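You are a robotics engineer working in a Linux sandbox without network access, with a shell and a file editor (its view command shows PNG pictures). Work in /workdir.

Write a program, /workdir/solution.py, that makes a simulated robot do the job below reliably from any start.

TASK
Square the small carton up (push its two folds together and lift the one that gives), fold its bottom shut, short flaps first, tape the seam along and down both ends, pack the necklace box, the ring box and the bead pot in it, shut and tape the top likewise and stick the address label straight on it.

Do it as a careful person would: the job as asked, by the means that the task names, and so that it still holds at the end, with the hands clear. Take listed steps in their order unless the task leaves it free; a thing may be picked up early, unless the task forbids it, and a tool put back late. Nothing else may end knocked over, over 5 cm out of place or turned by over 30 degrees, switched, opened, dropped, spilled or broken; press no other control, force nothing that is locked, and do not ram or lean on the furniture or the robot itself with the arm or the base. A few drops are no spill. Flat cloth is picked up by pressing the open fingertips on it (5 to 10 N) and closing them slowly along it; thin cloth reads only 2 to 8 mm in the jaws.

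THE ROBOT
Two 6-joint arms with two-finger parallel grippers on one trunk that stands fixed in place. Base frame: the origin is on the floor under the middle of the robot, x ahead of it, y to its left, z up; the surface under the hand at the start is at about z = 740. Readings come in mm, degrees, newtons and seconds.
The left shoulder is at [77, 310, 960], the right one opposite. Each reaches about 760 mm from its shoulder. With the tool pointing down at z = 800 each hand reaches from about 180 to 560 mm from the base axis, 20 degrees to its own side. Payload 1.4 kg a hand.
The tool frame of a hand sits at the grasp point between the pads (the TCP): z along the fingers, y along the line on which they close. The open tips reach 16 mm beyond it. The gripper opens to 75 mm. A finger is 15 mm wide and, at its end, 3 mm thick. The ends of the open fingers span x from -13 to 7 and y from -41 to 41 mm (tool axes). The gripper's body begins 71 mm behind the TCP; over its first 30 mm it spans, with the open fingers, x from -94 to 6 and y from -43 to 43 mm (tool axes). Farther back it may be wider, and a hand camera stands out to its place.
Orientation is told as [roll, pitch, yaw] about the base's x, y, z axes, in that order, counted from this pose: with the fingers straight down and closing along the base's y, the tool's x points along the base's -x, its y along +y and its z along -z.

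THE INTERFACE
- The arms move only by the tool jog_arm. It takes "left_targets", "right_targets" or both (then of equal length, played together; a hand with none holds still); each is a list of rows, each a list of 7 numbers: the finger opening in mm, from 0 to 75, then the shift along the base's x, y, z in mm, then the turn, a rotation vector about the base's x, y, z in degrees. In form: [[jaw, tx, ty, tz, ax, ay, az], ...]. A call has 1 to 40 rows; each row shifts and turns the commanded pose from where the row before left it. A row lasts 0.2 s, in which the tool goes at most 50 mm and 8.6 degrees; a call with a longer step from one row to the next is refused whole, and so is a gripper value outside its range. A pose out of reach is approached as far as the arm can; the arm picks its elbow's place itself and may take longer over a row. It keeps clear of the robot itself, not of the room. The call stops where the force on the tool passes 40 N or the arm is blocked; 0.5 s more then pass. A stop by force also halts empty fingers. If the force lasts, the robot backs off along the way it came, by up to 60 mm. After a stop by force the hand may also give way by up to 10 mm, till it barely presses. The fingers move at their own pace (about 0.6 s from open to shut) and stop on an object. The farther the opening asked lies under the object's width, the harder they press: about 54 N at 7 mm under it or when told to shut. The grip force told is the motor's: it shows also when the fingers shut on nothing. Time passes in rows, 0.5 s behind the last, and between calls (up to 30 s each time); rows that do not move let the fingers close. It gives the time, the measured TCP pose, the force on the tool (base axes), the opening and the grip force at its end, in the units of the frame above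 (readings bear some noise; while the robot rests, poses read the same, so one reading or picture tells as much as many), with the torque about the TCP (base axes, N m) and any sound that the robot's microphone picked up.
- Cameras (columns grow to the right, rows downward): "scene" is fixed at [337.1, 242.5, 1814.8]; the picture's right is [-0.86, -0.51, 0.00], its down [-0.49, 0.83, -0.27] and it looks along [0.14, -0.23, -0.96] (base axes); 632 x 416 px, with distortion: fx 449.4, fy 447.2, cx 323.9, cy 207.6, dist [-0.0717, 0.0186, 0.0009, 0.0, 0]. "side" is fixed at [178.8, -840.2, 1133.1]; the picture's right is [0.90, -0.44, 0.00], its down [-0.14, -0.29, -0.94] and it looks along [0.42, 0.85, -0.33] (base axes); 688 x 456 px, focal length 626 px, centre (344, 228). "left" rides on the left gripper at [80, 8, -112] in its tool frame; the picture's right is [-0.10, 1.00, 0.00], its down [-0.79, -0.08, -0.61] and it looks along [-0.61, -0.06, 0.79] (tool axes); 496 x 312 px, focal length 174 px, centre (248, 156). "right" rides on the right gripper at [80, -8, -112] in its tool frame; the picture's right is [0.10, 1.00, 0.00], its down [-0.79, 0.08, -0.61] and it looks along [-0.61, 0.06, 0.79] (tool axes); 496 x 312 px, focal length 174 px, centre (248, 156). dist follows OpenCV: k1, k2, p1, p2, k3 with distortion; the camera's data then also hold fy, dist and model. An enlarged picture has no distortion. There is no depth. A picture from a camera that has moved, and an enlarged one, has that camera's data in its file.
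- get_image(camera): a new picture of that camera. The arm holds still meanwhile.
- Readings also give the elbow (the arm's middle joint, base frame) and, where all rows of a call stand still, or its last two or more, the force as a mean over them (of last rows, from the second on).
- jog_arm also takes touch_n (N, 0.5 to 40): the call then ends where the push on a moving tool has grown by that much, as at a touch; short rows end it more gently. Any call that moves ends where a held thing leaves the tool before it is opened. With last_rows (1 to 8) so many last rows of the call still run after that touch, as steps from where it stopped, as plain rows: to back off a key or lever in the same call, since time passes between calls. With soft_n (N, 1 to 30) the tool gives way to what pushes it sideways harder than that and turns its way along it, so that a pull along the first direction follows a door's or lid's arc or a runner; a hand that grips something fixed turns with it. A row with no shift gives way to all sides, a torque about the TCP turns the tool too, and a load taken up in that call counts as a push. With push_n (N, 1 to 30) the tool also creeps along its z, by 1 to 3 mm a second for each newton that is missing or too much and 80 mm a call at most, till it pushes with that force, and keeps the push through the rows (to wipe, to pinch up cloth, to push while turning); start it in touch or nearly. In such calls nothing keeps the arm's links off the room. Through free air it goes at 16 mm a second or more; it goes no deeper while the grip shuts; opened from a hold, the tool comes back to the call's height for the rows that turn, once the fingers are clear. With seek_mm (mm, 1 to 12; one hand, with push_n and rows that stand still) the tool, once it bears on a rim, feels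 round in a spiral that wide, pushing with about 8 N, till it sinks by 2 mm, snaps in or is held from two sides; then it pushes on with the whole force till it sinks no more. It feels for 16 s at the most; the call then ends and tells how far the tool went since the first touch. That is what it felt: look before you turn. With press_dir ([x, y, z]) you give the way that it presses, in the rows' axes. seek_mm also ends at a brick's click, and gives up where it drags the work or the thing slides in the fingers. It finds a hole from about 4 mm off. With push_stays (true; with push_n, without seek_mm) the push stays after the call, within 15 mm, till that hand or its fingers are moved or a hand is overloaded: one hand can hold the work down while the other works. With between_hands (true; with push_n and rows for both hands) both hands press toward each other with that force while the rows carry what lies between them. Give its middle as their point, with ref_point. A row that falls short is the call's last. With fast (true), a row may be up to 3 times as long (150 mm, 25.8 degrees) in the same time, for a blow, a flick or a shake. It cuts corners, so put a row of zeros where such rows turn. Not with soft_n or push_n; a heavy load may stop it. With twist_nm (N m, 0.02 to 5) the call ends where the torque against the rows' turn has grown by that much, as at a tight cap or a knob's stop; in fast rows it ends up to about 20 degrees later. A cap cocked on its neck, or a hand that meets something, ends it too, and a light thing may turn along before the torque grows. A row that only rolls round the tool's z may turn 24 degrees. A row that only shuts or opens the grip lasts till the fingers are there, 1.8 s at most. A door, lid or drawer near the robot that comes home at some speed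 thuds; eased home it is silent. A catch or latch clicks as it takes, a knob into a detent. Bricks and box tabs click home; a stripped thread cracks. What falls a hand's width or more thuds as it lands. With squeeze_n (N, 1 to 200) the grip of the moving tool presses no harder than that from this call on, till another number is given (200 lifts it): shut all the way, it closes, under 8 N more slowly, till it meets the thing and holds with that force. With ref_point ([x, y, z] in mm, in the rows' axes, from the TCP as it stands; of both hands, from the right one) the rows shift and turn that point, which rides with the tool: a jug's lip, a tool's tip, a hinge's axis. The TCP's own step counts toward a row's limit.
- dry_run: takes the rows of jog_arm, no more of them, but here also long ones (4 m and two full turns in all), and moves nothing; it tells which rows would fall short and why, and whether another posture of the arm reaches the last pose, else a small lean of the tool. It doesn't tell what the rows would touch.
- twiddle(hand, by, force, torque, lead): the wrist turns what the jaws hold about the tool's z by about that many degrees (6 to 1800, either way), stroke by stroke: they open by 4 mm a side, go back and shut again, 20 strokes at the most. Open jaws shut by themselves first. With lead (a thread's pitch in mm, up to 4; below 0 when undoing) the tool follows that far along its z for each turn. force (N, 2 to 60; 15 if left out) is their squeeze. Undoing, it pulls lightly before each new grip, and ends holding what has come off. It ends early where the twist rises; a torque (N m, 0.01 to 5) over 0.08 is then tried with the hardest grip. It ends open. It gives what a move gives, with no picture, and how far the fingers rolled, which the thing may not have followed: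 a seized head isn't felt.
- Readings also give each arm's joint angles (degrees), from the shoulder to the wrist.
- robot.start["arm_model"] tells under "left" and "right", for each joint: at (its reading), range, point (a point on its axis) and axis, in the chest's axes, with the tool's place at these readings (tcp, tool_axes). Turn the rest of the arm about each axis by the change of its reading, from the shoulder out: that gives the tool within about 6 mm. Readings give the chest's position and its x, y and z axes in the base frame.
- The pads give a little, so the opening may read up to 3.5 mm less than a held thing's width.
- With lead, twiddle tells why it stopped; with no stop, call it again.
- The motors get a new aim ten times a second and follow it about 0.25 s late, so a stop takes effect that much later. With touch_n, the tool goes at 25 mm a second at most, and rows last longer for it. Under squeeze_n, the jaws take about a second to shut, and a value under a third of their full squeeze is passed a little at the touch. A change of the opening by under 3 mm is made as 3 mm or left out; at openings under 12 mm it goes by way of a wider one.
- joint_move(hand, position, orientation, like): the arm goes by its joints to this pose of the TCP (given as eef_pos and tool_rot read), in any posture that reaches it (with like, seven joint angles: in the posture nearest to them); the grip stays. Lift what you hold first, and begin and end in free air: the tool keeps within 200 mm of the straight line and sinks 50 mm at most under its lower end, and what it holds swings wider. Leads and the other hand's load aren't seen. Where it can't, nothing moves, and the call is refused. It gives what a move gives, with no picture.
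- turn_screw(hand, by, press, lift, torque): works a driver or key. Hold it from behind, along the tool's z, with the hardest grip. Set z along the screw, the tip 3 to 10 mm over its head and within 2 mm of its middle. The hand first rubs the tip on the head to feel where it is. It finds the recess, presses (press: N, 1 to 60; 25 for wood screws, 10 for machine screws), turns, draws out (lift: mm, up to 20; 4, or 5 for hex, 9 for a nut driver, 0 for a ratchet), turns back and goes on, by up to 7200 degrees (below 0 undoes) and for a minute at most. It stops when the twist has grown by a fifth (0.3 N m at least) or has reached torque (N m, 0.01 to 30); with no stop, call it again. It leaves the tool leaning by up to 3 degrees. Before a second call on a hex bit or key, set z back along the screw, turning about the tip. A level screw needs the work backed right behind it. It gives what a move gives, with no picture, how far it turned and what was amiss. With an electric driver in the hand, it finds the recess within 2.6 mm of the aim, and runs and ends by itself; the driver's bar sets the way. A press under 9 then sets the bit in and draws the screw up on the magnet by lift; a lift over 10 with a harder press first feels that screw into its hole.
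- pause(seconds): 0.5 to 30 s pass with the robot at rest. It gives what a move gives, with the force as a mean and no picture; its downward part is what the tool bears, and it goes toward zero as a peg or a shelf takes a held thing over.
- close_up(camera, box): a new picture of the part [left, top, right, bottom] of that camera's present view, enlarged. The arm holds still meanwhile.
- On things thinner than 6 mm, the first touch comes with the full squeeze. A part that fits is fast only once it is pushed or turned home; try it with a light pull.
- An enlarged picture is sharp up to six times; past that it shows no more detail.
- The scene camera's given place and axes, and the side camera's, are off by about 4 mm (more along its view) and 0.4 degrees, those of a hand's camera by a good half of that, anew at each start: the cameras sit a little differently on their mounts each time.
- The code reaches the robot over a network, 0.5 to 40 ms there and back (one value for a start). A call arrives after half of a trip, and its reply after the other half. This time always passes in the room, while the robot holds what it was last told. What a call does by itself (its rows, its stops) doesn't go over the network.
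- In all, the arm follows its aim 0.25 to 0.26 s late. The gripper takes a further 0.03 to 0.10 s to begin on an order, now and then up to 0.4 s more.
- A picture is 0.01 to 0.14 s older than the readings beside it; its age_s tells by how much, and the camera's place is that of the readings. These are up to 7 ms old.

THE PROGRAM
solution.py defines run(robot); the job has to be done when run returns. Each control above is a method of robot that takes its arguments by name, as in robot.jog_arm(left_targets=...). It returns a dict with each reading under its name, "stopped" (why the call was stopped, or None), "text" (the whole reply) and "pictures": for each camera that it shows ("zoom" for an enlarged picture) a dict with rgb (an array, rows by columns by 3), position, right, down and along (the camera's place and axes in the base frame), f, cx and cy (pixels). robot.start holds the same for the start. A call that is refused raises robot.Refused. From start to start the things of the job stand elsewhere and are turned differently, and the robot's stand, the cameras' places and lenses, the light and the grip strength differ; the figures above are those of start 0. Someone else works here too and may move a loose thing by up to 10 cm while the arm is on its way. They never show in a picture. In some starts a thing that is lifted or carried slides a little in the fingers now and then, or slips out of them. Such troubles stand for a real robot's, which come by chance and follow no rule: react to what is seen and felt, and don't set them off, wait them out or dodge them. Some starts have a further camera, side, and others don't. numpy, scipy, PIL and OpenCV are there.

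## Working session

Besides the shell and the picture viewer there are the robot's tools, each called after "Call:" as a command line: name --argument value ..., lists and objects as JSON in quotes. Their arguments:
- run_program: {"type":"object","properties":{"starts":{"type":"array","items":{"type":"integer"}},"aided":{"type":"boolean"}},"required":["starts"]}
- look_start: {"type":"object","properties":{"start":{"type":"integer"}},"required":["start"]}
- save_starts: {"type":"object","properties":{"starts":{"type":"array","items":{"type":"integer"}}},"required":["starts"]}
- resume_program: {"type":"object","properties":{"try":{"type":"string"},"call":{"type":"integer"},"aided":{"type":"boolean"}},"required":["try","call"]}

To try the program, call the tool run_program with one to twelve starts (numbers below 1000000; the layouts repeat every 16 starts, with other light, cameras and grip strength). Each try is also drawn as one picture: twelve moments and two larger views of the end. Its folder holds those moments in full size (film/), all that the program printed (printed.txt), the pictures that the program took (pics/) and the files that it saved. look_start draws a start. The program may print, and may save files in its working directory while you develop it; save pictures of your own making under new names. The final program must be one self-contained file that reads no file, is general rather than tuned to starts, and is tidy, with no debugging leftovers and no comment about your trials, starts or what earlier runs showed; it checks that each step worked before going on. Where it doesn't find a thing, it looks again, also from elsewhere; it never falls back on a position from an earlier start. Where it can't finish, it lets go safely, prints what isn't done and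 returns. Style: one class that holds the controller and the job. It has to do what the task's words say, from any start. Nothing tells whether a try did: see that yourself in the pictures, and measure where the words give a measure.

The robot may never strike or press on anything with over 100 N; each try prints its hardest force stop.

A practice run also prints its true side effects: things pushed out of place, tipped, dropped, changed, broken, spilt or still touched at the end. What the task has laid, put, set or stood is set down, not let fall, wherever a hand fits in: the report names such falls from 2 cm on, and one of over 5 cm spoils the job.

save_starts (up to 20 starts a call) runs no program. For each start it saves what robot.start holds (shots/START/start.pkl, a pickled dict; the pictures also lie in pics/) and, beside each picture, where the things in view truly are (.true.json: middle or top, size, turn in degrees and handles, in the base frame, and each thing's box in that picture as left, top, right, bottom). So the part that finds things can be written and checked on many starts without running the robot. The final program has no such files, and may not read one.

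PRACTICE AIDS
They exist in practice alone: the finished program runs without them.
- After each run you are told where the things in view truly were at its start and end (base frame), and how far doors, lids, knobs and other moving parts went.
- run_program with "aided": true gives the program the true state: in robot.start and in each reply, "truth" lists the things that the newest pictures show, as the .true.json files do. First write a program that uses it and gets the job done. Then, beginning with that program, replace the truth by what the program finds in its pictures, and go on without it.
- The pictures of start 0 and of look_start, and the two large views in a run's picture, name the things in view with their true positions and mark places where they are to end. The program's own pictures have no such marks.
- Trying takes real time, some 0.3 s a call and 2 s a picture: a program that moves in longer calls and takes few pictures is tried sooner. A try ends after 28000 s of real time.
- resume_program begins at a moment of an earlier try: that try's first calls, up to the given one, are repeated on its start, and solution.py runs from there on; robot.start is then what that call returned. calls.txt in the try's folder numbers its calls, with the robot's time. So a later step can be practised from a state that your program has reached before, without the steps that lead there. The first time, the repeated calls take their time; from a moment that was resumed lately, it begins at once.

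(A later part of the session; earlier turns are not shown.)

View /workdir/view/a.png

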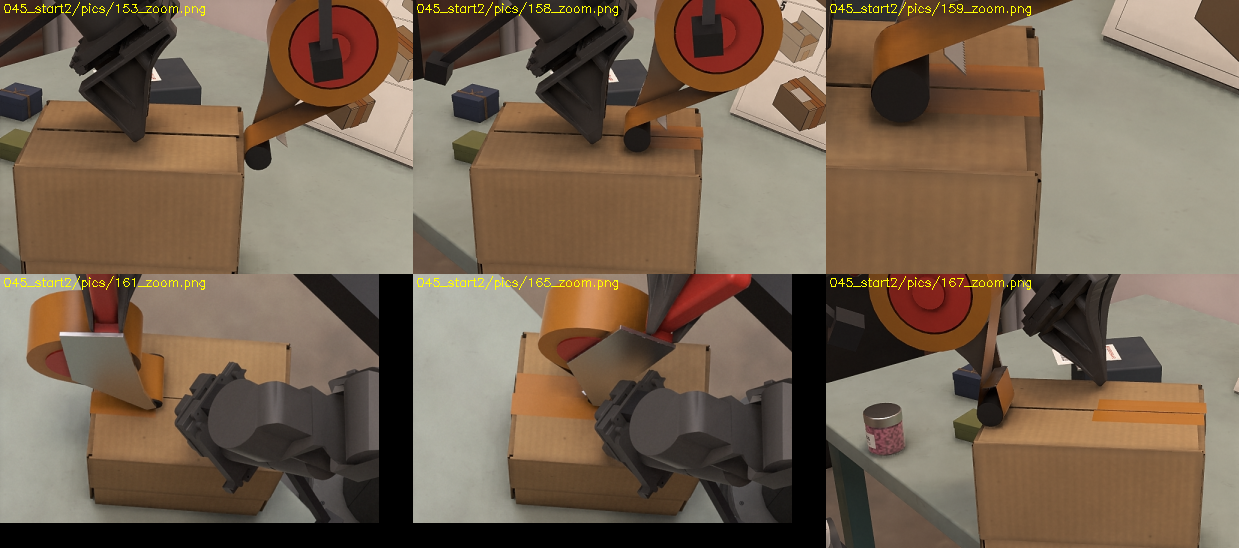

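```bash
cd /workdir; cat src/00_head.py src/10_motion.py src/90_dev.py
```

```text
import re
from collections import namedtuple

import cv2
import numpy as np
from scipy.spatial.transform import Rotation

# Units are mm, degrees and newtons, in the robot's base frame.
X, Y, Z = np.eye(3)
NONE = np.zeros(3)
DOWN = np.diag([-1.0, 1.0, -1.0])           # tool axes with the fingers straight down
TIP = np.array([0.0, 0.0, 16.0])            # the fingertips in the tool's frame
SIDE = {"left": 1, "right": -1}

# The arms: link lengths, joint ranges and joint stiffness (N m / rad).
UPPER, FORE, LINK = 264.0, np.hypot(245, 60), 74.0
BEND = np.degrees(np.arctan2(60, 245))
HAND = np.array([44.0, 0.0, 166.3])
RANGE = np.array([[-148, 173], [-88, 118], [2, 175], [-88, 88], [2, 178], [-118, 118]], float)
STIFF = np.array([80.0, 80.0, 80.0, 10.0, 10.0, 10.0])

# Where a hand is wanted: TCP, tool axes, opening, and the force and the torque about the TCP that it exerts.
Way = namedtuple("Way", "p R jaw force torque")


class Trouble(Exception):
    """A step has failed."""


def vec(*values):
    return np.array(values, float)


def unit(v):
    return v / np.linalg.norm(v)


def sin(degrees):
    return np.sin(np.radians(degrees))


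def cos(degrees):
    return np.cos(np.radians(degrees))


def heading(v):
    return np.degrees(np.arctan2(v[1], v[0]))


def turn(axis, degrees=1.0):
    """The matrix of a turn about an axis, or of a rotation vector in degrees."""
    return cv2.Rodrigues(np.radians(np.asarray(axis, float) * degrees))[0]


def turn_vector(R):
    return np.degrees(Rotation.from_matrix(R).as_rotvec())


def axes(z, x):
    """Tool axes with the fingers along z and the camera's side towards x."""
    z = unit(z)
    x = unit(x - z * (x @ z))
    return np.column_stack([x, np.cross(z, x), z])


def joints_for(hand, p, R):
    """The joint angles for a tool pose, and how far inside the arm's reach it is (below 0: outside)."""
    side = SIDE[hand]
    wrist = p - R @ HAND - vec(60, 300 * side, 960)
    swing = heading(wrist)
    local = turn(Z, -swing) @ R
    pitch = np.degrees(np.arctan2(-local[2, 2], local[0, 2]))
    yaw = np.degrees(np.arcsin(np.clip(local[1, 2], -1, 1)))
    rest = (turn(Y, pitch) @ turn(Z, yaw)).T @ local
    roll = np.degrees(np.arctan2(rest[2, 1], rest[1, 1]))
    out, up = np.hypot(*wrist[:2]) - 20 - LINK * cos(pitch), wrist[2] + LINK * sin(pitch)
    span = np.hypot(out, up)
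    elbow = np.degrees(np.arccos(np.clip((span ** 2 - UPPER ** 2 - FORE ** 2) / (2 * UPPER * FORE), -1, 1)))
    shoulder = np.degrees(np.arctan2(out, up) - np.arctan2(FORE * sin(elbow), UPPER + FORE * cos(elbow)))
    q = vec(-side * swing, shoulder, elbow + BEND, pitch - (shoulder + elbow + BEND - 90), 90 + side * yaw, -side * roll)
    return q, min((q - RANGE[:, 0]).min(), (RANGE[:, 1] - q).min(), (UPPER + FORE - span) / 2)


def chain(hand, q):
    """Points on the six joints' axes, those axes, the TCP and the tool axes at some joint angles."""
    side = SIDE[hand]
    base, R1 = vec(60, 300 * side, 960), turn(Z, -side * q[0])
    shoulder = base + R1 @ vec(20, 0, 0)
    elbow = shoulder + R1 @ turn(Y, q[1]) @ vec(0, 0, UPPER)
    R3 = R1 @ turn(Y, q[1] + q[2] - 90)
    fourth = elbow + R3 @ vec(245, 0, 60)
    R4 = R3 @ turn(Y, q[3])
    wrist = fourth + R4 @ vec(LINK, 0, 0)
    R = R4 @ turn(Z, side * (q[4] - 90)) @ turn(X, -side * q[5]) @ turn(Y, 90)
    points = np.array([base, shoulder, elbow, fourth, wrist, wrist])
    hinges = np.array([-side * Z, R1[:, 1], R1[:, 1], R1[:, 1], side * R4[:, 2], -side * R[:, 2]])
    return points, hinges, wrist + R @ HAND, R


def command_for(hand, way):
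    """The pose to ask of the soft arm so that it comes to lie, and to push, as the way says."""
    q, _ = joints_for(hand, way.p, way.R)
    points, hinges, p, _ = chain(hand, q)
    torques = np.cross(hinges, p - points) @ way.force / 1000 + hinges @ way.torque
    q = np.clip(q + np.degrees(torques / STIFF), RANGE[:, 0] + 1.5, RANGE[:, 1] - 1.5)
    q[2] = max(q[2], BEND + 6)
    return chain(hand, q)[2:]


def touch(point, R, jaw=0.0, push=NONE, at=TIP):
    """The way that brings the tool's point `at` to a point and pushes there."""
    lever = R @ at
    return Way(point - lever, R, jaw, np.asarray(push, float), np.cross(lever, push) / 1000)


def between(a, b, share):
    R = turn(turn_vector(b.R @ a.R.T), share) @ a.R
    return Way(a.p + (b.p - a.p) * share, R, b.jaw, a.force + (b.force - a.force) * share,
               a.torque + (b.torque - a.torque) * share)


class Packer:
    def __init__(self, robot):
        self.robot = robot
        self.read = dict(robot.start)
        self.asked, self.way = {}, {}
        for hand in SIDE:
            self.take_over(hand, min(75.0, self.read[hand + "_width"]))

    # ---------------------------------------------------------------- moving

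    def call(self, name, **arguments):
        reply = getattr(self.robot, name)(**arguments)
        self.read.update(reply)
        return reply

    def pose(self, hand):
        turned = Rotation.from_euler("xyz", self.read[hand + "_tool_rot"], degrees=True).as_matrix()
        return np.array(self.read[hand + "_eef_pos"], float), turned @ DOWN

    def tip(self, hand):
        p, R = self.pose(hand)
        return p + R @ TIP

    def take_over(self, hand, jaw):
        """Go on from where the hand is, as the robot does after a stop."""
        self.asked[hand] = self.pose(hand)
        self.way[hand] = Way(*self.pose(hand), jaw, NONE, NONE)

    def move(self, left=None, right=None, speed=200.0, spin=40.0, rest=0, **options):
        """Take the hands through their ways together, on straight lines. False if they were stopped."""
        plans = {hand: [ways] if isinstance(ways, Way) else list(ways)
                 for hand, ways in (("left", left), ("right", right)) if ways is not None}
        stations = {hand: [(self.way[hand], self.asked[hand])] for hand in plans}
        for k in range(max(map(len, plans.values()))):
            legs = {hand: (stations[hand][-1][0], plans[hand][min(k, len(plans[hand]) - 1)]) for hand in plans}
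            seconds = max(max(np.linalg.norm(b.p - a.p) / speed, np.linalg.norm(turn_vector(b.R @ a.R.T)) / spin,
                              np.linalg.norm(command_for(hand, b)[0] - command_for(hand, a)[0]) / speed)
                          for hand, (a, b) in legs.items())
            count = max(1, int(np.ceil(seconds / 0.2 - 1e-6)))
            for step in range(1, count + 1):
                self.add_station(stations, {hand: between(*legs[hand], step / count) for hand in plans})
        for _ in range(rest):
            for line in stations.values():
                line.append(line[-1])
        total = len(stations[next(iter(plans))]) - 1
        return all(self.play({hand: line[first:first + 41] for hand, line in stations.items()}, options)
                   for first in range(0, total, 40))

    @staticmethod
    def add_station(stations, ways):
        """Append one step for each hand, cut into as many rows as the robot's limits ask for."""
        goals = {hand: command_for(hand, way) for hand, way in ways.items()}
        starts = {hand: stations[hand][-1][1] for hand in ways}
        steps = {hand: (goals[hand][0] - starts[hand][0], turn_vector(goals[hand][1] @ starts[hand][1].T)) for hand in ways}
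        count = int(max(max(np.linalg.norm(shift) / 49, np.linalg.norm(twist) / 8.5) for shift, twist in steps.values())) + 1
        for hand, (shift, twist) in steps.items():
            p, R = starts[hand]
            stations[hand] += [(ways[hand], (p + shift * k / count, turn(twist, k / count) @ R)) for k in range(1, count + 1)]

    def play(self, stations, options):
        rows = {hand + "_targets": [[float(way.jaw), *map(float, p - p0), *map(float, turn_vector(R @ R0.T))]
                                    for (_, (p0, R0)), (way, (p, R)) in zip(line, line[1:])]
                for hand, line in stations.items()}
        reply = self.call("jog_arm", **rows, **options)
        short = re.search(r"out of reach[^\n]*?row (\d+)", reply["text"])
        for hand, line in stations.items():
            self.way[hand], self.asked[hand] = line[min(int(short.group(1)), len(line) - 1) if short else -1]
            if reply["stopped"]:
                self.take_over(hand, self.way[hand].jaw)
        return not reply["stopped"] and not short

    def swing(self, hand, goal):
        """The ways to a goal along which every joint turns evenly."""
        start = self.way[hand]
        q0, q1 = joints_for(hand, start.p, start.R)[0], joints_for(hand, goal.p, goal.R)[0]
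        count = int(np.abs(q1 - q0).max() / 12) + 1
        ways = []
        for share in np.arange(1, count + 1) / count:
            p, R = chain(hand, q0 + (q1 - q0) * share)[2:]
            ways.append(between(start, goal, share)._replace(p=p, R=R))
        return ways

    def shifted(self, hand, by, **changes):
        return self.way[hand]._replace(p=self.way[hand].p + by, **changes)

    def slack(self, hand):
        """The hand's present way without its push."""
        return self.way[hand]._replace(force=NONE, torque=NONE)


# ======================================================================== development only
import os, pickle, json
np.set_printoptions(precision=1, suppress=True, linewidth=170)
_log = open('log.txt', 'w')
def log(*a): print(*a, file=_log, flush=True)
class _P(pickle.Pickler):
    def persistent_id(self, o):
        if isinstance(o, type) and globals().get(o.__name__) is o and o.__module__ == Packer.__module__: return o.__name__
class _U(pickle.Unpickler):
    def persistent_load(self, n): return globals()[n]
class Dev(Packer):
    def __init__(self, robot):
        self.n = 0; self.truth = {}; self.cams = dict(robot.start.get('pictures') or {})
        super().__init__(robot); self.note(robot.start)
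    def note(self, r):
        for t in r.get('truth') or []: self.truth[t['name']] = dict(t, n=self.n)
    def call(self, name, **kw):
        self.n += 1; r = super().call(name, **kw); self.note(r)
        if name == 'get_image': self.cams[kw['camera']] = r['pictures'][kw['camera']]
        if name == 'jog_arm':
            for l in r['text'].split('\n'):
                if l and not l.startswith(('time_s', 'left_', 'right_', 'chest', 'truth', 'stops so far')) and 'joints allow' not in l: log(f'   !#{self.n}', l[:230])
        return r
    def move(self, left=None, right=None, **kw):
        for h, ws in (('left', left), ('right', right)):
            for w in ([] if ws is None else [ws] if isinstance(ws, Way) else ws):
                q, sl = joints_for(h, w.p, w.R)
                if sl < 1.5: log(f'   IK#{self.n+1}', h, w.p, q, round(sl, 1))
        ok = super().move(left, right, **kw)
        if not ok and self.strict and 'touch_n' not in kw: raise Trouble('stopped')
        return ok
    strict = True
    def show(self, tag='', hands=SIDE):
        for h in hands:
            p, R = self.pose(h); w = self.way[h]
            log(f"#{self.n} {tag} {h[0]} tip={self.tip(h)} err={p+R@TIP-w.p-w.R@TIP} dr={np.linalg.norm(turn_vector(R@w.R.T)):.1f} F={-np.array(self.read[h+'_ft_force'])} want={w.force} w={self.read[h+'_width']}")
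    def pic(self, cam): return self.call('get_image', camera=cam)['pictures'][cam]
    def peek(self, cam, P, size):
        if cam not in self.cams: self.pic(cam)
        c = self.cams[cam]; d = P - c['position']; z = d @ c['along']; u = c['cx'] + c['f'] * (d @ c['right']) / z; v = c['cy'] + c['f'] * (d @ c['down']) / z
        k = c['f'] * size / 2 / z; H, W = c['rgb'].shape[:2]
        return self.call('close_up', camera=cam, box=[int(max(0, u - k * W / H)), int(max(0, v - k)), int(min(W, u + k * W / H)), int(min(H, v + k))])['pictures']['zoom']
    def ang(self):
        T = self.truth; g = lambda n: T.get('small carton ' + n, {}).get('now'); c = T.get('small carton', {})
        return f"c={c.get('centre')} yaw={c.get('yaw')} tilt={c.get('tilt')} wall={g('left wall')} bot(lrfb)={[g(x+' bottom flap') for x in ('left','right','front','back')]} top={[g(x+' top flap') for x in ('left','right','front','back')]}"
    def save(self, name, **kw):
        _P(open(f'/workdir/ck/{name}.pkl', 'wb')).dump(({k: v for k, v in self.__dict__.items() if k != 'robot'}, kw)); log('CHECKPOINT', name, os.path.basename(os.getcwd()), self.n)
    def restore(self, name):
        d, kw = _U(open(f'/workdir/ck/{name}.pkl', 'rb')).load(); self.__dict__.update(d); return kw
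    def true_frame(self):
        """centre of the wall ring, seam direction (left wall to right wall), direction to the top flaps"""
        T = {k[13:]: np.array(t['centre']) for k, t in self.truth.items() if k.startswith('small carton') and 'centre' in t and t['n'] == self.n}
        P = {k[13:]: np.array(t['pivot']) for k, t in self.truth.items() if k.endswith('flap') and t['n'] == self.n}
        M = {'': (0, 0, -71.7), 'back wall': (0, 0, 71.7), 'left wall': (-101.7, 0, 0), 'right wall': (101.7, 0, 0)}
        a = [M[k] for k in M if k in T]; b = [T[k] for k in M if k in T]
        for k, p in P.items():
            s, e, _ = k.split(); m = M['' if s == 'front' else s + ' wall']; a.append((m[0], (47 if s in ('left', 'right') else 50.5) * (1 if e == 'top' else -1), m[2])); b.append(p)
        a, b = np.array(a, float), np.array(b, float); R = Rotation.align_vectors(b - b.mean(0), a - a.mean(0))[0].as_matrix()
        return b.mean(0) - R @ a.mean(0), R[:, 0], R[:, 1]
    def wall(self, P):
        self.peek('side' if 'side' in self.cams else 'scene', P, 350); return self.truth['small carton left wall']['now']
```

```bash
cd /workdir; cat dev/t0.py dev/t1.py; echo ------; cat dev/e14.py; echo -----; cat dev/e16.py; echo -----; cat dev/e18.py; cat mk.sh last.sh pics.sh; ls . dev tools
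```

```text
def square(c):
    t=c.truth['small carton']; o=vec(*t['centre'][:2],740); Q=turn(Z,t['yaw']+90); ex=-Q@Y
    RL=lambda lean:Q@turn(Y,-10)@turn(X,-lean)@DOWN; RR=lambda over:Q@turn(Y,-15)@turn(X,-5-over)@DOWN
    a=o-ex*115; b=o+ex*255
    c.move(touch(a+Z*100,RL(38)),touch(b+Z*100,RR(0)))
    c.move(touch(a+Z*8,RL(38)),touch(b+Z*8,RR(0)),speed=100)
    c.move(touch(a,RL(38),push=-5*Z),touch(b,RR(0),push=-2*Z),speed=25)
    a=o-ex*101+Z; b=o+ex*243
    c.move(touch(a,RL(38),push=ex*8-Z*5),touch(b,RR(0),push=-ex*8-Z),speed=30)
    def arc(th,F,V=0):
        d=ex*(204+140*cos(th))+Z*(140*sin(th)-3); u=unit(d)
        return touch(a,RL(np.interp(th,[60,105],[38,48])),push=u*F-Z*(6+F*.1)),touch(a+d,RR(min(th,100)*.05),push=-u*F-Z*V)
    c.move(*arc(11,9),speed=40); d0=np.linalg.norm(c.tip('left')-c.tip('right'))
    c.move(*arc(11,26),speed=60,rest=2)
    c.move(*zip(*[arc(*w) for w in ((14,18),(22,11),(40,8))]),speed=60,rest=1); log('shortened',d0-np.linalg.norm(c.tip('left')-c.tip('right')))
    c.move(*zip(*[arc(*w) for w in ((60,4),(75,2),(90,2),(70,1),(50,0),(28,0))]),speed=100)
    RN=Q@turn(Y,-15)@turn(X,35)@DOWN
    def notch(th,H,V,off=NONE): return touch(o+ex*(48+140*cos(th))+Z*(8+140*sin(th))+off,RN,45,-ex*H-Z*V,at=vec(0,22,16))
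    B=o+ex*(103+140*cos(33))+Z*(5+140*sin(33)); over=lambda k:touch(B-RN[:,2]*k,RN,70)
    c.move(right=[c.shifted('right',ex*30),over(40)],speed=150); log('rest',c.wall(o))
    c.move(right=over(-20),speed=80)
    c.move(touch(a,RL(38),push=ex*4-Z*6),[notch(*w) for w in ((33,1,0),(45,2,0),(65,2,1),(80,2,3),(92,2,6))],speed=80)
    c.move([c.slack('left'),touch(a-RL(38)[:,2]*220,RL(38))])
    c.move(right=[notch(*w) for w in ((105,1,6),(120,0,5),(131,0,6))],speed=80,rest=2)
    c.peek('side',o+ex*50+Z*50,350); log(135,c.ang()); c.show(hands=['right'])
    c.move(right=[notch(120,0,1),notch(105,0,0),notch(90,0,0,ex*3),notch(80,0,0,Z*6+ex*10),notch(80,0,0,Z*50+ex*40)],speed=60)
    c.peek('side',o+ex*50+Z*50,350); log('free',c.ang())
def slide(c,goal,yaw1):
    t=c.truth['small carton']; o=vec(*t['centre'][:2],740); yaw0=t['yaw']
    def ways(s,gap,h,F,V):
        yaw=yaw0+(yaw1-yaw0)*s; ex=vec(cos(yaw),sin(yaw),0); f=np.cross(Z,ex); p=o+(vec(*goal,740)-o)*s+ex*70
        u,half=(ex,174) if yaw0<-45 else (-f,126); Q=turn(Z,heading(u)+90)@turn(Y,-15)
        return touch(p-u*(half+gap)+Z*h,Q@turn(X,-8)@DOWN,0,u*F-Z*V),touch(p+u*(half+gap)+Z*h,Q@turn(X,8)@DOWN,0,-u*F-Z*V)
    c.move(*ways(0,14,90,0,0)); c.move(*ways(0,14,8,0,0),speed=100); c.move(*ways(0,14,0,0,4),speed=25); c.move(*ways(0,0,0,6,4),speed=40); c.show('held')
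    c.move(*zip(*[ways(s,0,0,6,3) for s in (.25,.5,.75,1)]),speed=80,rest=1); c.show('slid'); c.move(*zip(ways(1,0,1,0,0),ways(1,20,5,0,0),ways(1,20,60,0,0)),speed=80)
    c.peek('side',vec(*goal,740),400); log(c.ang())
def flip(c,o,ex,h0,h1,goal,yaw1,sense=1):
    """turn by 90 about the seam; sense 1: the top goes away from the robot"""
    yaw0=heading(ex)
    def ways(a,centre,gap,F):
        yaw=yaw0+(yaw1-yaw0)*a/90; ex=vec(cos(yaw),sin(yaw),0); f=np.cross(Z,ex); ax=-ex
        p=48+a if sense>0 else 138-a
        z=cos(65)*(turn(ax,p)@f)+sin(65)*ex
        RR=turn(ax,-20)@turn(f,38)@np.column_stack([-f,ax,-Z])
        return touch(centre-ex*(103.5+gap),axes(z,-ex),60,ex*F,at=vec(-7,0,16)),touch(centre+ex*(103.5+gap)+Z*6,RR,0,-ex*F,at=vec(3,3,16))
    c0=vec(*o[:2],740+h0); c1=vec(*goal[:2],740+h1)
    L,R=ways(0,c0+Z*120,40,0); c.move(c.swing('left',L),c.swing('right',R))
    c.move(*zip(ways(0,c0,25,0),ways(0,c0,8,0)),speed=120); c.move(*ways(0,c0,0,7),speed=30,rest=1); c.show('held'); c.peek('side',c0,400); log(c.ang())
    def at(a):
        p=c0+(c1-c0)*a/90; p[2]=740+h0*cos(a)+h1*sin(a)+16; return ways(a,p,0,7)
    for a in (0,7,15,30,45,60,75,90):
        c.move(*at(a),speed=60); c.peek('side',c0+Z*30,400); log(a,c.ang()[:70]); c.show()
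        if c.truth['small carton']['centre'][2]<745 and a>5: return
    c.move(*ways(90,c1-Z*2,0,7),speed=30); c.move(*zip(ways(90,c1,0,0),ways(90,c1,15,0)),speed=60); c.move(*zip(ways(90,c1,40,0),ways(90,c1+Z*140,60,0)),speed=150); c.peek('side',c0,400); log('set',c.ang())
def stand(c,o,ex,goal,yaw1):
    """lying on its side -> on its far flaps"""
    yaw0=heading(ex)
    def way(a,centre,jaw,back=0):
        yaw=yaw0+(yaw1-yaw0)*min(a,90)/90; ex=vec(cos(yaw),sin(yaw),0); f=np.cross(Z,ex); T=turn(-ex,a)
        return touch(centre+T@(-f*(102+back)+Z*(72+back*.25)-ex*20),turn(-ex,a+15)@axes(cos(60)*f+sin(60)*ex,f),jaw,at=vec(0,0,12))
    c0=vec(*o[:2],740+73); c1=vec(*goal,740+122.5)
    c.move(c.swing('left',way(0,c0+Z*90,50,50)),c.swing('right',touch(vec(330,-380,980),turn(Y,-20)@DOWN)))
    c.move([way(0,c0,50,45),way(0,c0,50)],speed=100,rest=1); c.show('at',['left']); c.peek('side',c0,400)
    c.move(way(0,c0,0),rest=4); c.show('shut',['left']); c.peek('side',c0,400); log(c.ang())
    def at(a):
        p=c0+(c1-c0)*a/90; p[2]=740+73*cos(a)+122.5*sin(a)+np.interp(a,[0,20,90],[10,25,25]); return way(a,p,0)
    for aa in ((0,15,30,45),(60,75,90)):
        c.move([at(a) for a in aa],speed=120); c.peek('side',c0+Z*50,400); log(aa[-1],c.ang()); c.show('',['left'])
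    c.move(way(90,c1,0),speed=30,rest=2); c.peek('side',c0+Z*50,400); log('down',c.ang())
    c.move(way(90,c1,50),rest=2); c.move([way(90,c1,50,60),way(90,c1,50,100)]); c.peek('side',c0+Z*50,400); log('free',c.ang())
def stand(c,o,ex,goal,yaw1):
    """lying on its side -> on its far flaps; keeps the pinch"""
    yaw0=heading(ex)
    def way(a,centre,jaw,back=0):
        yaw=yaw0+(yaw1-yaw0)*min(a,90)/90; ex=vec(cos(yaw),sin(yaw),0); f=np.cross(Z,ex); T=turn(-ex,a)
        return touch(centre+T@(-f*(102+back)+Z*(72+back*.1)-ex*20),turn(-ex,a+15*(1-a/90))@axes(cos(60)*f+sin(60)*ex,f),jaw,at=vec(0,0,12))
    c0=vec(*o[:2],740+73); c1=vec(*goal,740+122.5)
    c.move(c.swing('left',way(0,c0+Z*90,50,50)),c.swing('right',touch(vec(330,-380,980),turn(Y,-20)@DOWN)))
    c.move([way(0,c0,50,45),way(0,c0,50)],speed=100,rest=1)
    c.move(way(0,c0,0),rest=4); c.show('shut',['left'])
    def at(a):
        p=c0+(c1-c0)*a/90; p[2]=740+73*cos(a)+122.5*sin(a)+np.interp(a,[0,20,90],[10,25,20]); return way(a,p,0)
    c.move([at(a) for a in range(0,91,15)],speed=120)
    c.move(way(90,c1,0)._replace(force=-4*Z),speed=30,rest=2); c.peek('side',c0+Z*50,400); log('down',c.ang()); c.show('',['left'])
def hinges(c,end='bottom'):
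    T=c.truth; PL,PR=(vec(*T[f'small carton {s} {end} flap']['pivot']) for s in ('left','right')); ex=unit((PR-PL)*vec(1,1,0)); return PL,PR,ex,np.cross(Z,ex)
def top(c,end='bottom'):
    PL,PR,ex,f=hinges(c,end); return (PL+PR)/2+Z*7,ex,f
def longs(c,o,ex,f,steps=((0,1),(10,5),(20,7.5),(30,7.5),(45,6),(60,5),(75,5))):
    RL=axes(turn(ex,-18)@(-Z*cos(40)+ex*sin(40)),-ex); RR=axes(turn(ex,35)@-Z,-ex)
    def ways(a,r=54,F=0,up=0):
        out=[]
        for s,R in ((-1,RL),(1,RR)):
            d=s*f*sin(a)+Z*cos(a); n=s*f*cos(a)-Z*sin(a)
            out.append(touch(o-Z*3.5-s*f*70+d*r-n*6+Z*up-s*ex*-max(0,a-45)*.5,R,0,n*F))
        return out
    L,R=ways(-18,55,0,50); c.move(c.swing('left',L),c.swing('right',R)); c.move(*ways(-18,55),speed=100,rest=1); c.show('at')
    for a,F in steps:
        c.move(*ways(a,55,F),speed=40,rest=1); c.peek('side' if a!=45 else 'scene',o,400); log(a,c.ang()[:-20],-vec(*c.read['right_ft_force']))
    c.move(*zip(*[ways(a,55,0) for a in (60,40,20)]),speed=60); c.move(*ways(10,55,0,40)); c.peek('side',o,400); log('free',c.ang())
def hold(c,o,ex,f,at=-55,V=12):
    R=axes(-Z*cos(35)+ex*sin(35),-ex); w=lambda h,jaw,F=0:touch(o+ex*at+Z*h,R,jaw,-Z*F)
    c.move(c.swing('left',w(70,75)),c.swing('right',touch(vec(380,-450,920),turn(Y,-20)@DOWN,50)))
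    c.move([w(40,75),w(20,75,6),w(12,50,8),w(0,40,V)],speed=40,rest=2); c.peek('side',o,400); log('held',c.ang()); c.show('',['left'])
def grip(beta,flip,X):
    z=vec(sin(beta),cos(beta),0); y=-Z if flip else Z
    return vec(X,8,35),np.column_stack([np.cross(y,z),y,z])
def gun_axes(sx,e):
    Xg=sx*cos(e)-Z*sin(e); Yg=np.cross(Z,sx); return np.column_stack([Xg,Yg,np.cross(Xg,Yg)])
def gun_rest(t):
    Q=turn(Z,t['yaw']); return vec(*t['centre'])+Q@vec(142,-52,0),np.column_stack([Q@X,-Z,Q@Y])
def gun_way(g,roller,G,push=NONE,W=4.7,jaw=0):
    p=roller+G@g[0]; return Way(p,G@g[1],jaw,push+W*Z,(np.cross(roller-p,push)+np.cross(roller+G@vec(-130,0,45)-p,W*Z))/1000)
def take_gun(c):
    c.pic('right'); o,G=gun_rest(c.truth['red tape gun']); g=grip(10,0,-195); w=lambda h,jaw,W=0,G=G,o=o:gun_way(g,o+Z*h,G,W=W,jaw=jaw)
    c.move(right=c.swing('right',w(70,55))); c.move(right=w(-2,55),speed=100); c.move(right=w(-2,0),rest=4); c.move(right=w(22,0,4.7),speed=50)
    G2=turn(Z,35)@G; o2=o+G@g[0]-G2@g[0]; c.move(right=w(22,0,4.7,G2,o2)); c.move(right=w(0,0,2,G2,o2),speed=30); c.move(right=w(0,55,0,G2,o2),rest=3); c.move(right=w(80,55,0,G2,o2))
    c.pic('right'); o,G=gun_rest(c.truth['red tape gun']); g=grip(15,1,-190); w=lambda h,jaw,W=0:gun_way(g,o+Z*h,G,W=W,jaw=jaw)
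    c.move(right=c.swing('right',w(80,55))); c.move(right=w(-3,55),speed=100); c.move(right=w(-3,0),rest=4); c.show('grip',['right'])
    c.pic('right'); o,G=gun_rest(c.truth['red tape gun']); p,R=c.pose('right'); g=(G.T@(p-o),G.T@R); log('g',g[0],turn_vector(g[1]@grip(15,1,0)[1].T))
    c.move(right=gun_way(g,o+Z*120,G),speed=100); return g
def longs(c,o,ex,f):
    RH=axes(turn(ex,33)@-Z,-f); hold=lambda h:touch(o-f*12+Z*h,RH,75)
    def pinch(s,a,jaw,V=0,back=0,M=0):
        T=turn(ex,s*a); z=-Z*cos(70)+ex*sin(70); R=T@axes(z,-Z)
        w=touch(o-Z*3.5+s*f*70+T@(Z*54+s*f*2-z*back)-ex*82,R,jaw,-Z*V,at=vec(0,0,12)); return w._replace(torque=w.torque+s*ex*M)
    c.move(c.swing('left',pinch(1,0,45,0,60)),c.swing('right',hold(110))); c.move(pinch(1,0,45),hold(-10),speed=100,rest=1); c.peek('scene',o,400); log('at',c.ang()[:-20]); c.show()
    c.move(pinch(1,0,0),rest=3); c.move(pinch(1,0,0,7),speed=40)
    c.move([pinch(1,a,0,7,0,M) for a,M in ((15,.3),(30,.15),(45,0))],speed=60,spin=30,rest=1); c.peek('side',o,400); log(45,c.ang()[:-20]); c.show()
    c.move(right=[touch(o-f*30+Z*110,RH,75),touch(vec(380,-450,1000),turn(Y,-20)@DOWN,50)])
    c.move([pinch(1,a,0,5) for a in (60,84)],speed=60,spin=30,rest=2); c.peek('side',o,400); log(80,c.ang()[:-20]); c.show('',['left'])
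    c.move([pinch(1,60,0,3),pinch(1,42,0,0)]); c.move(pinch(1,42,40),rest=1); c.move(pinch(1,42,40,0,45)); c.peek('scene',o,400); log('free',c.ang()[:-20])
    c.move([pinch(-1,0,45,0,45),pinch(-1,0,45)],speed=120,rest=1); c.move(pinch(-1,0,0),rest=3); c.move(pinch(-1,0,0,7),speed=40)
    c.move([pinch(-1,a,0,V,0,M) for a,V,M in ((15,7,.3),(30,7,.15),(45,7,0),(60,5,0),(84,5,0))],speed=60,spin=30,rest=2); c.peek('side',o,400); log(80,c.ang()[:-20]); c.show('',['left'])
    c.move([pinch(-1,60,0,3),pinch(-1,42,0,0)]); c.move(pinch(-1,42,30),rest=1); c.move(pinch(-1,42,30,0,45)); c.peek('scene',o,400); log('free',c.ang()[:-20])
class Tape:
    def __init__(s,c,g,o,ex): s.c,s.g,s.o,s.ex,s.f=c,g,o,ex,np.cross(Z,ex); s.seen=set(c.truth)
    def at(t,s,e,F,gap=0,drag=0,side=0):
        """s: path length from the right edge (below 0: down the first wall)"""
        arc=19; o,ex,f=t.o,t.ex,t.f
        if s<0: P,n=o+ex*103.5+Z*s,ex
        elif s<arc: P,n=o+ex*103.5,ex*cos(90*s/arc)+Z*sin(90*s/arc)
        elif s<arc+207: P,n=o+ex*(103.5-s+arc),Z
        elif s<2*arc+207: a=90*(s-arc-207)/arc; P,n=o-ex*103.5,Z*cos(a)-ex*sin(a)
        else: P,n=o-ex*103.5-Z*(s-2*arc-207),-ex
        return gun_way(t.g,P+n*(12+gap)+f*side,gun_axes(ex,e),-n*F+np.cross(n,f)*drag)
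    def go(t,tag,ways,left=None,cam='side',**kw):
        c,g,o,ex,f=t.c,t.g,t.o,t.ex,t.f
        ok=c.move(left,ways,**{'speed':40,'rest':1,**kw}); p,R=c.pose('right'); G=R@g[1].T; d=p-G@g[0]-o; F=-vec(*c.read['right_ft_force'])-Z*4.7
        if cam: c.peek(cam,o+ex*(d@ex)*.6,260)
        log(tag,ok,f'roller al={d@ex:.0f} f={d@f:.0f} z={d[2]:.0f} e={np.degrees(np.arctan2(-G[2,0],G[:,0]@ex)):.0f} F={F@ex:.1f},{F@f:.1f},{F[2]:.1f}',c.ang()[:-26] if cam else '')
        for k in set(c.truth)-t.seen: log('   NEW',c.truth[k])
------
def run(robot):
    c=Dev(robot); c.restore('up2'); PL,PR,ex,f=hinges(c); o=(PL+PR)/2
    w=turn(Z,c.truth['small carton left wall']['now'])@ex; nn=np.cross(w,Z); AT={}
    def ways(a,r=58,F=0,up=0):
        out=[]; u=unit(nn+(ex-nn)*np.clip(a/45,0,1)); w=np.cross(Z,u)
        for P,s,lean,tilt,off in ((PL,1,30,20,-14),(PR,-1,3,32,14)):
            R=axes(turn(u,tilt)@(-Z*cos(lean)+s*u*sin(lean)),-w); k=np.sign(R[:,1]@u*-s); AT[s]=vec(0,18*k,16)
            d=s*u*sin(a)+Z*cos(a); n=s*u*cos(a)-Z*sin(a)
            out.append(touch(P+d*r-n*3+f*off+Z*up,R,36,n*F,at=AT[s]))
        return out
    def state():
        PL,PR,ex,f=hinges(c); s=''
        for h,P,k in (('left',PL,1),('right',PR,-1)):
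            p,R=c.pose(h); d=p+R@AT[k]-P; F=-vec(*c.read[h+'_ft_force']); s+=f' {h[0]}: r={np.hypot(d@ex,d[2]):.0f} a={np.degrees(np.arctan2(k*d@ex,d[2])):.0f} s={d@f:.0f} F={k*F@ex:.1f},{-F[2]:.1f}'
        return s+f' slid={((PL+PR)/2-o)@ex:.0f}'
    L,R=ways(-15,55,0,60); c.move(c.shifted('left',Z*40)); c.move(c.swing('left',L),c.swing('right',R)); c.move(*ways(-15,58),speed=100,rest=1)
    for a,F in ((0,1),(10,3.5),(20,5.5),(30,6),(45,6),(60,6),(75,6),(90,6),(105,5),(120,5),(135,5),(140,7)):
        c.move(*ways(a,58,F),speed=40,rest=1); c.peek('side' if a!=60 else 'scene',o,400); log(a,c.ang()[24:-28],state())
        if c.truth['small carton left wall']['now']<55: return
    c.move(*zip(*[ways(a,55,0) for a in (120,100,80,60,40)]),speed=60); c.move(*ways(30,55,0,50)); c.peek('side',o,400); c.pic('scene'); log('free',c.ang()); c.save('short2')
-----
def run(robot):
    c=Dev(robot); c.restore('short2'); o,ex,f=top(c); longs(c,o,ex,f); c.pic('scene'); o,ex,f=top(c); c.save('long2')
    hold(c,o,ex,f); g=take_gun(c); c.pic('scene'); log(c.ang()); c.save('gun2',g=g)
-----
def run(robot):
    c=Dev(robot); g=c.restore('near2')['g']; o,ex,f=top(c); t=Tape(c,g,o,ex); at,go=t.at,t.go
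    R=axes(-Z*cos(38)+ex*sin(38),-ex); w=lambda al,h,jaw,F=0,H=0:touch(o+ex*al+Z*h,R,jaw,-Z*F+ex*H); A=10
    lag=lambda h:f"lag={np.linalg.norm(c.asked[h][0]-c.pose(h)[0]):.0f} {np.linalg.norm(turn_vector(c.asked[h][1]@c.pose(h)[1].T)):.0f}"
    c.move([w(-55,10,60,4),w(-55,60,75),w(A,60,75)],speed=80); c.move([w(A,40,75),w(A,20,75,6),w(A,12,50,8),w(A,0,40,13)],speed=50,rest=2); c.show('held',['left']); log(lag('left')); c.save('held3',g=g)
    go('touch',[at(-55,88,0,6),at(-55,88,0)],speed=25,cam=None)
    go('press',[at(-55,88,5)],w(A,0,40,13,3),speed=60,cam=None); log(lag('left'),lag('right'))
    go('5N',[at(-15,88,5,0,2)]); c.save('wall3',g=g)
    for s,F in ((-8,4),(-2,3),(4,2.5),(8,2.5),(12,2.5),(16,2.5),(20,2.5)):
        c.move(w(A,0,40,13,F*.6),gun_way(g,o+ex*115.5+Z*s,gun_axes(ex,88),-ex*F+Z*2),speed=40,rest=1); p,Rr=c.pose('right'); G=Rr@g[1].T; d=p-G@g[0]-o; log(s,f'al={d@ex:.0f} f={d@f:.0f} z={d[2]:.0f}')
        if d@ex<105: break
    go('top',[at(24,88,7,0,2),at(48,88,8,0,2)],w(A,0,40,13,1)); c.save('tape2',g=g); c.peek('side',o+ex*103-Z*20,120)
    RL=axes(turn(Z,-30)@(-Z*cos(48)+ex*sin(48)),-Z); u=lambda h,F=0,H=0:touch(o+ex*0+f*56+Z*h,RL,0,-Z*F+ex*H)
    c.move([w(A,0,40),w(A,25,40),u(25)],speed=100); c.peek('scene',o,260); log('let go',c.ang()); c.move([u(5),u(0,11)],speed=40,rest=1); c.show('side',['left']); log(lag('left')); c.save('side3',g=g)
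    go('mid',[at(120,65,7,0,2)],cam='scene')
    go('end',[at(215,38,7,0,2)],cam='side'); c.save('end3',g=g)
#!/bin/bash
cd /workdir; cat src/[0-8]*.py src/90_dev.py "$@" > solution.py; python3 -m py_compile solution.py
#!/bin/bash
ls -d /workdir/runs/* | sort -V | tail -1
#!/bin/bash
# pics.sh cols scale [grep pattern] [run]
cd /workdir; R=${4:-$(./last.sh)}; python3 tools/mont.py view/a.png $1 $2 $(ls $R/pics/*.png | grep -v /000_ | grep -E "${3:-.}")
.:
__pycache__
ck
dev
last.sh
log.txt
mk.sh
pics
pics.sh
runs
shots
solution.py
src
start0
tools
view

dev:
base.py
e1.py
e10.py
e11.py
e12.py
e13.py
e14.py
e15.py
e16.py
e17.py
e18.py
e2.py
e3.py
e4.py
e5.py
e6.py
e7.py
e8.py
e9.py
gun.py
t0.py
t1.py

tools:
cam.py
env.py
flipik.py
guard.py
handview.py
ik2.py
ik3.py
ikstudy.py
mont.py
summ.py
```

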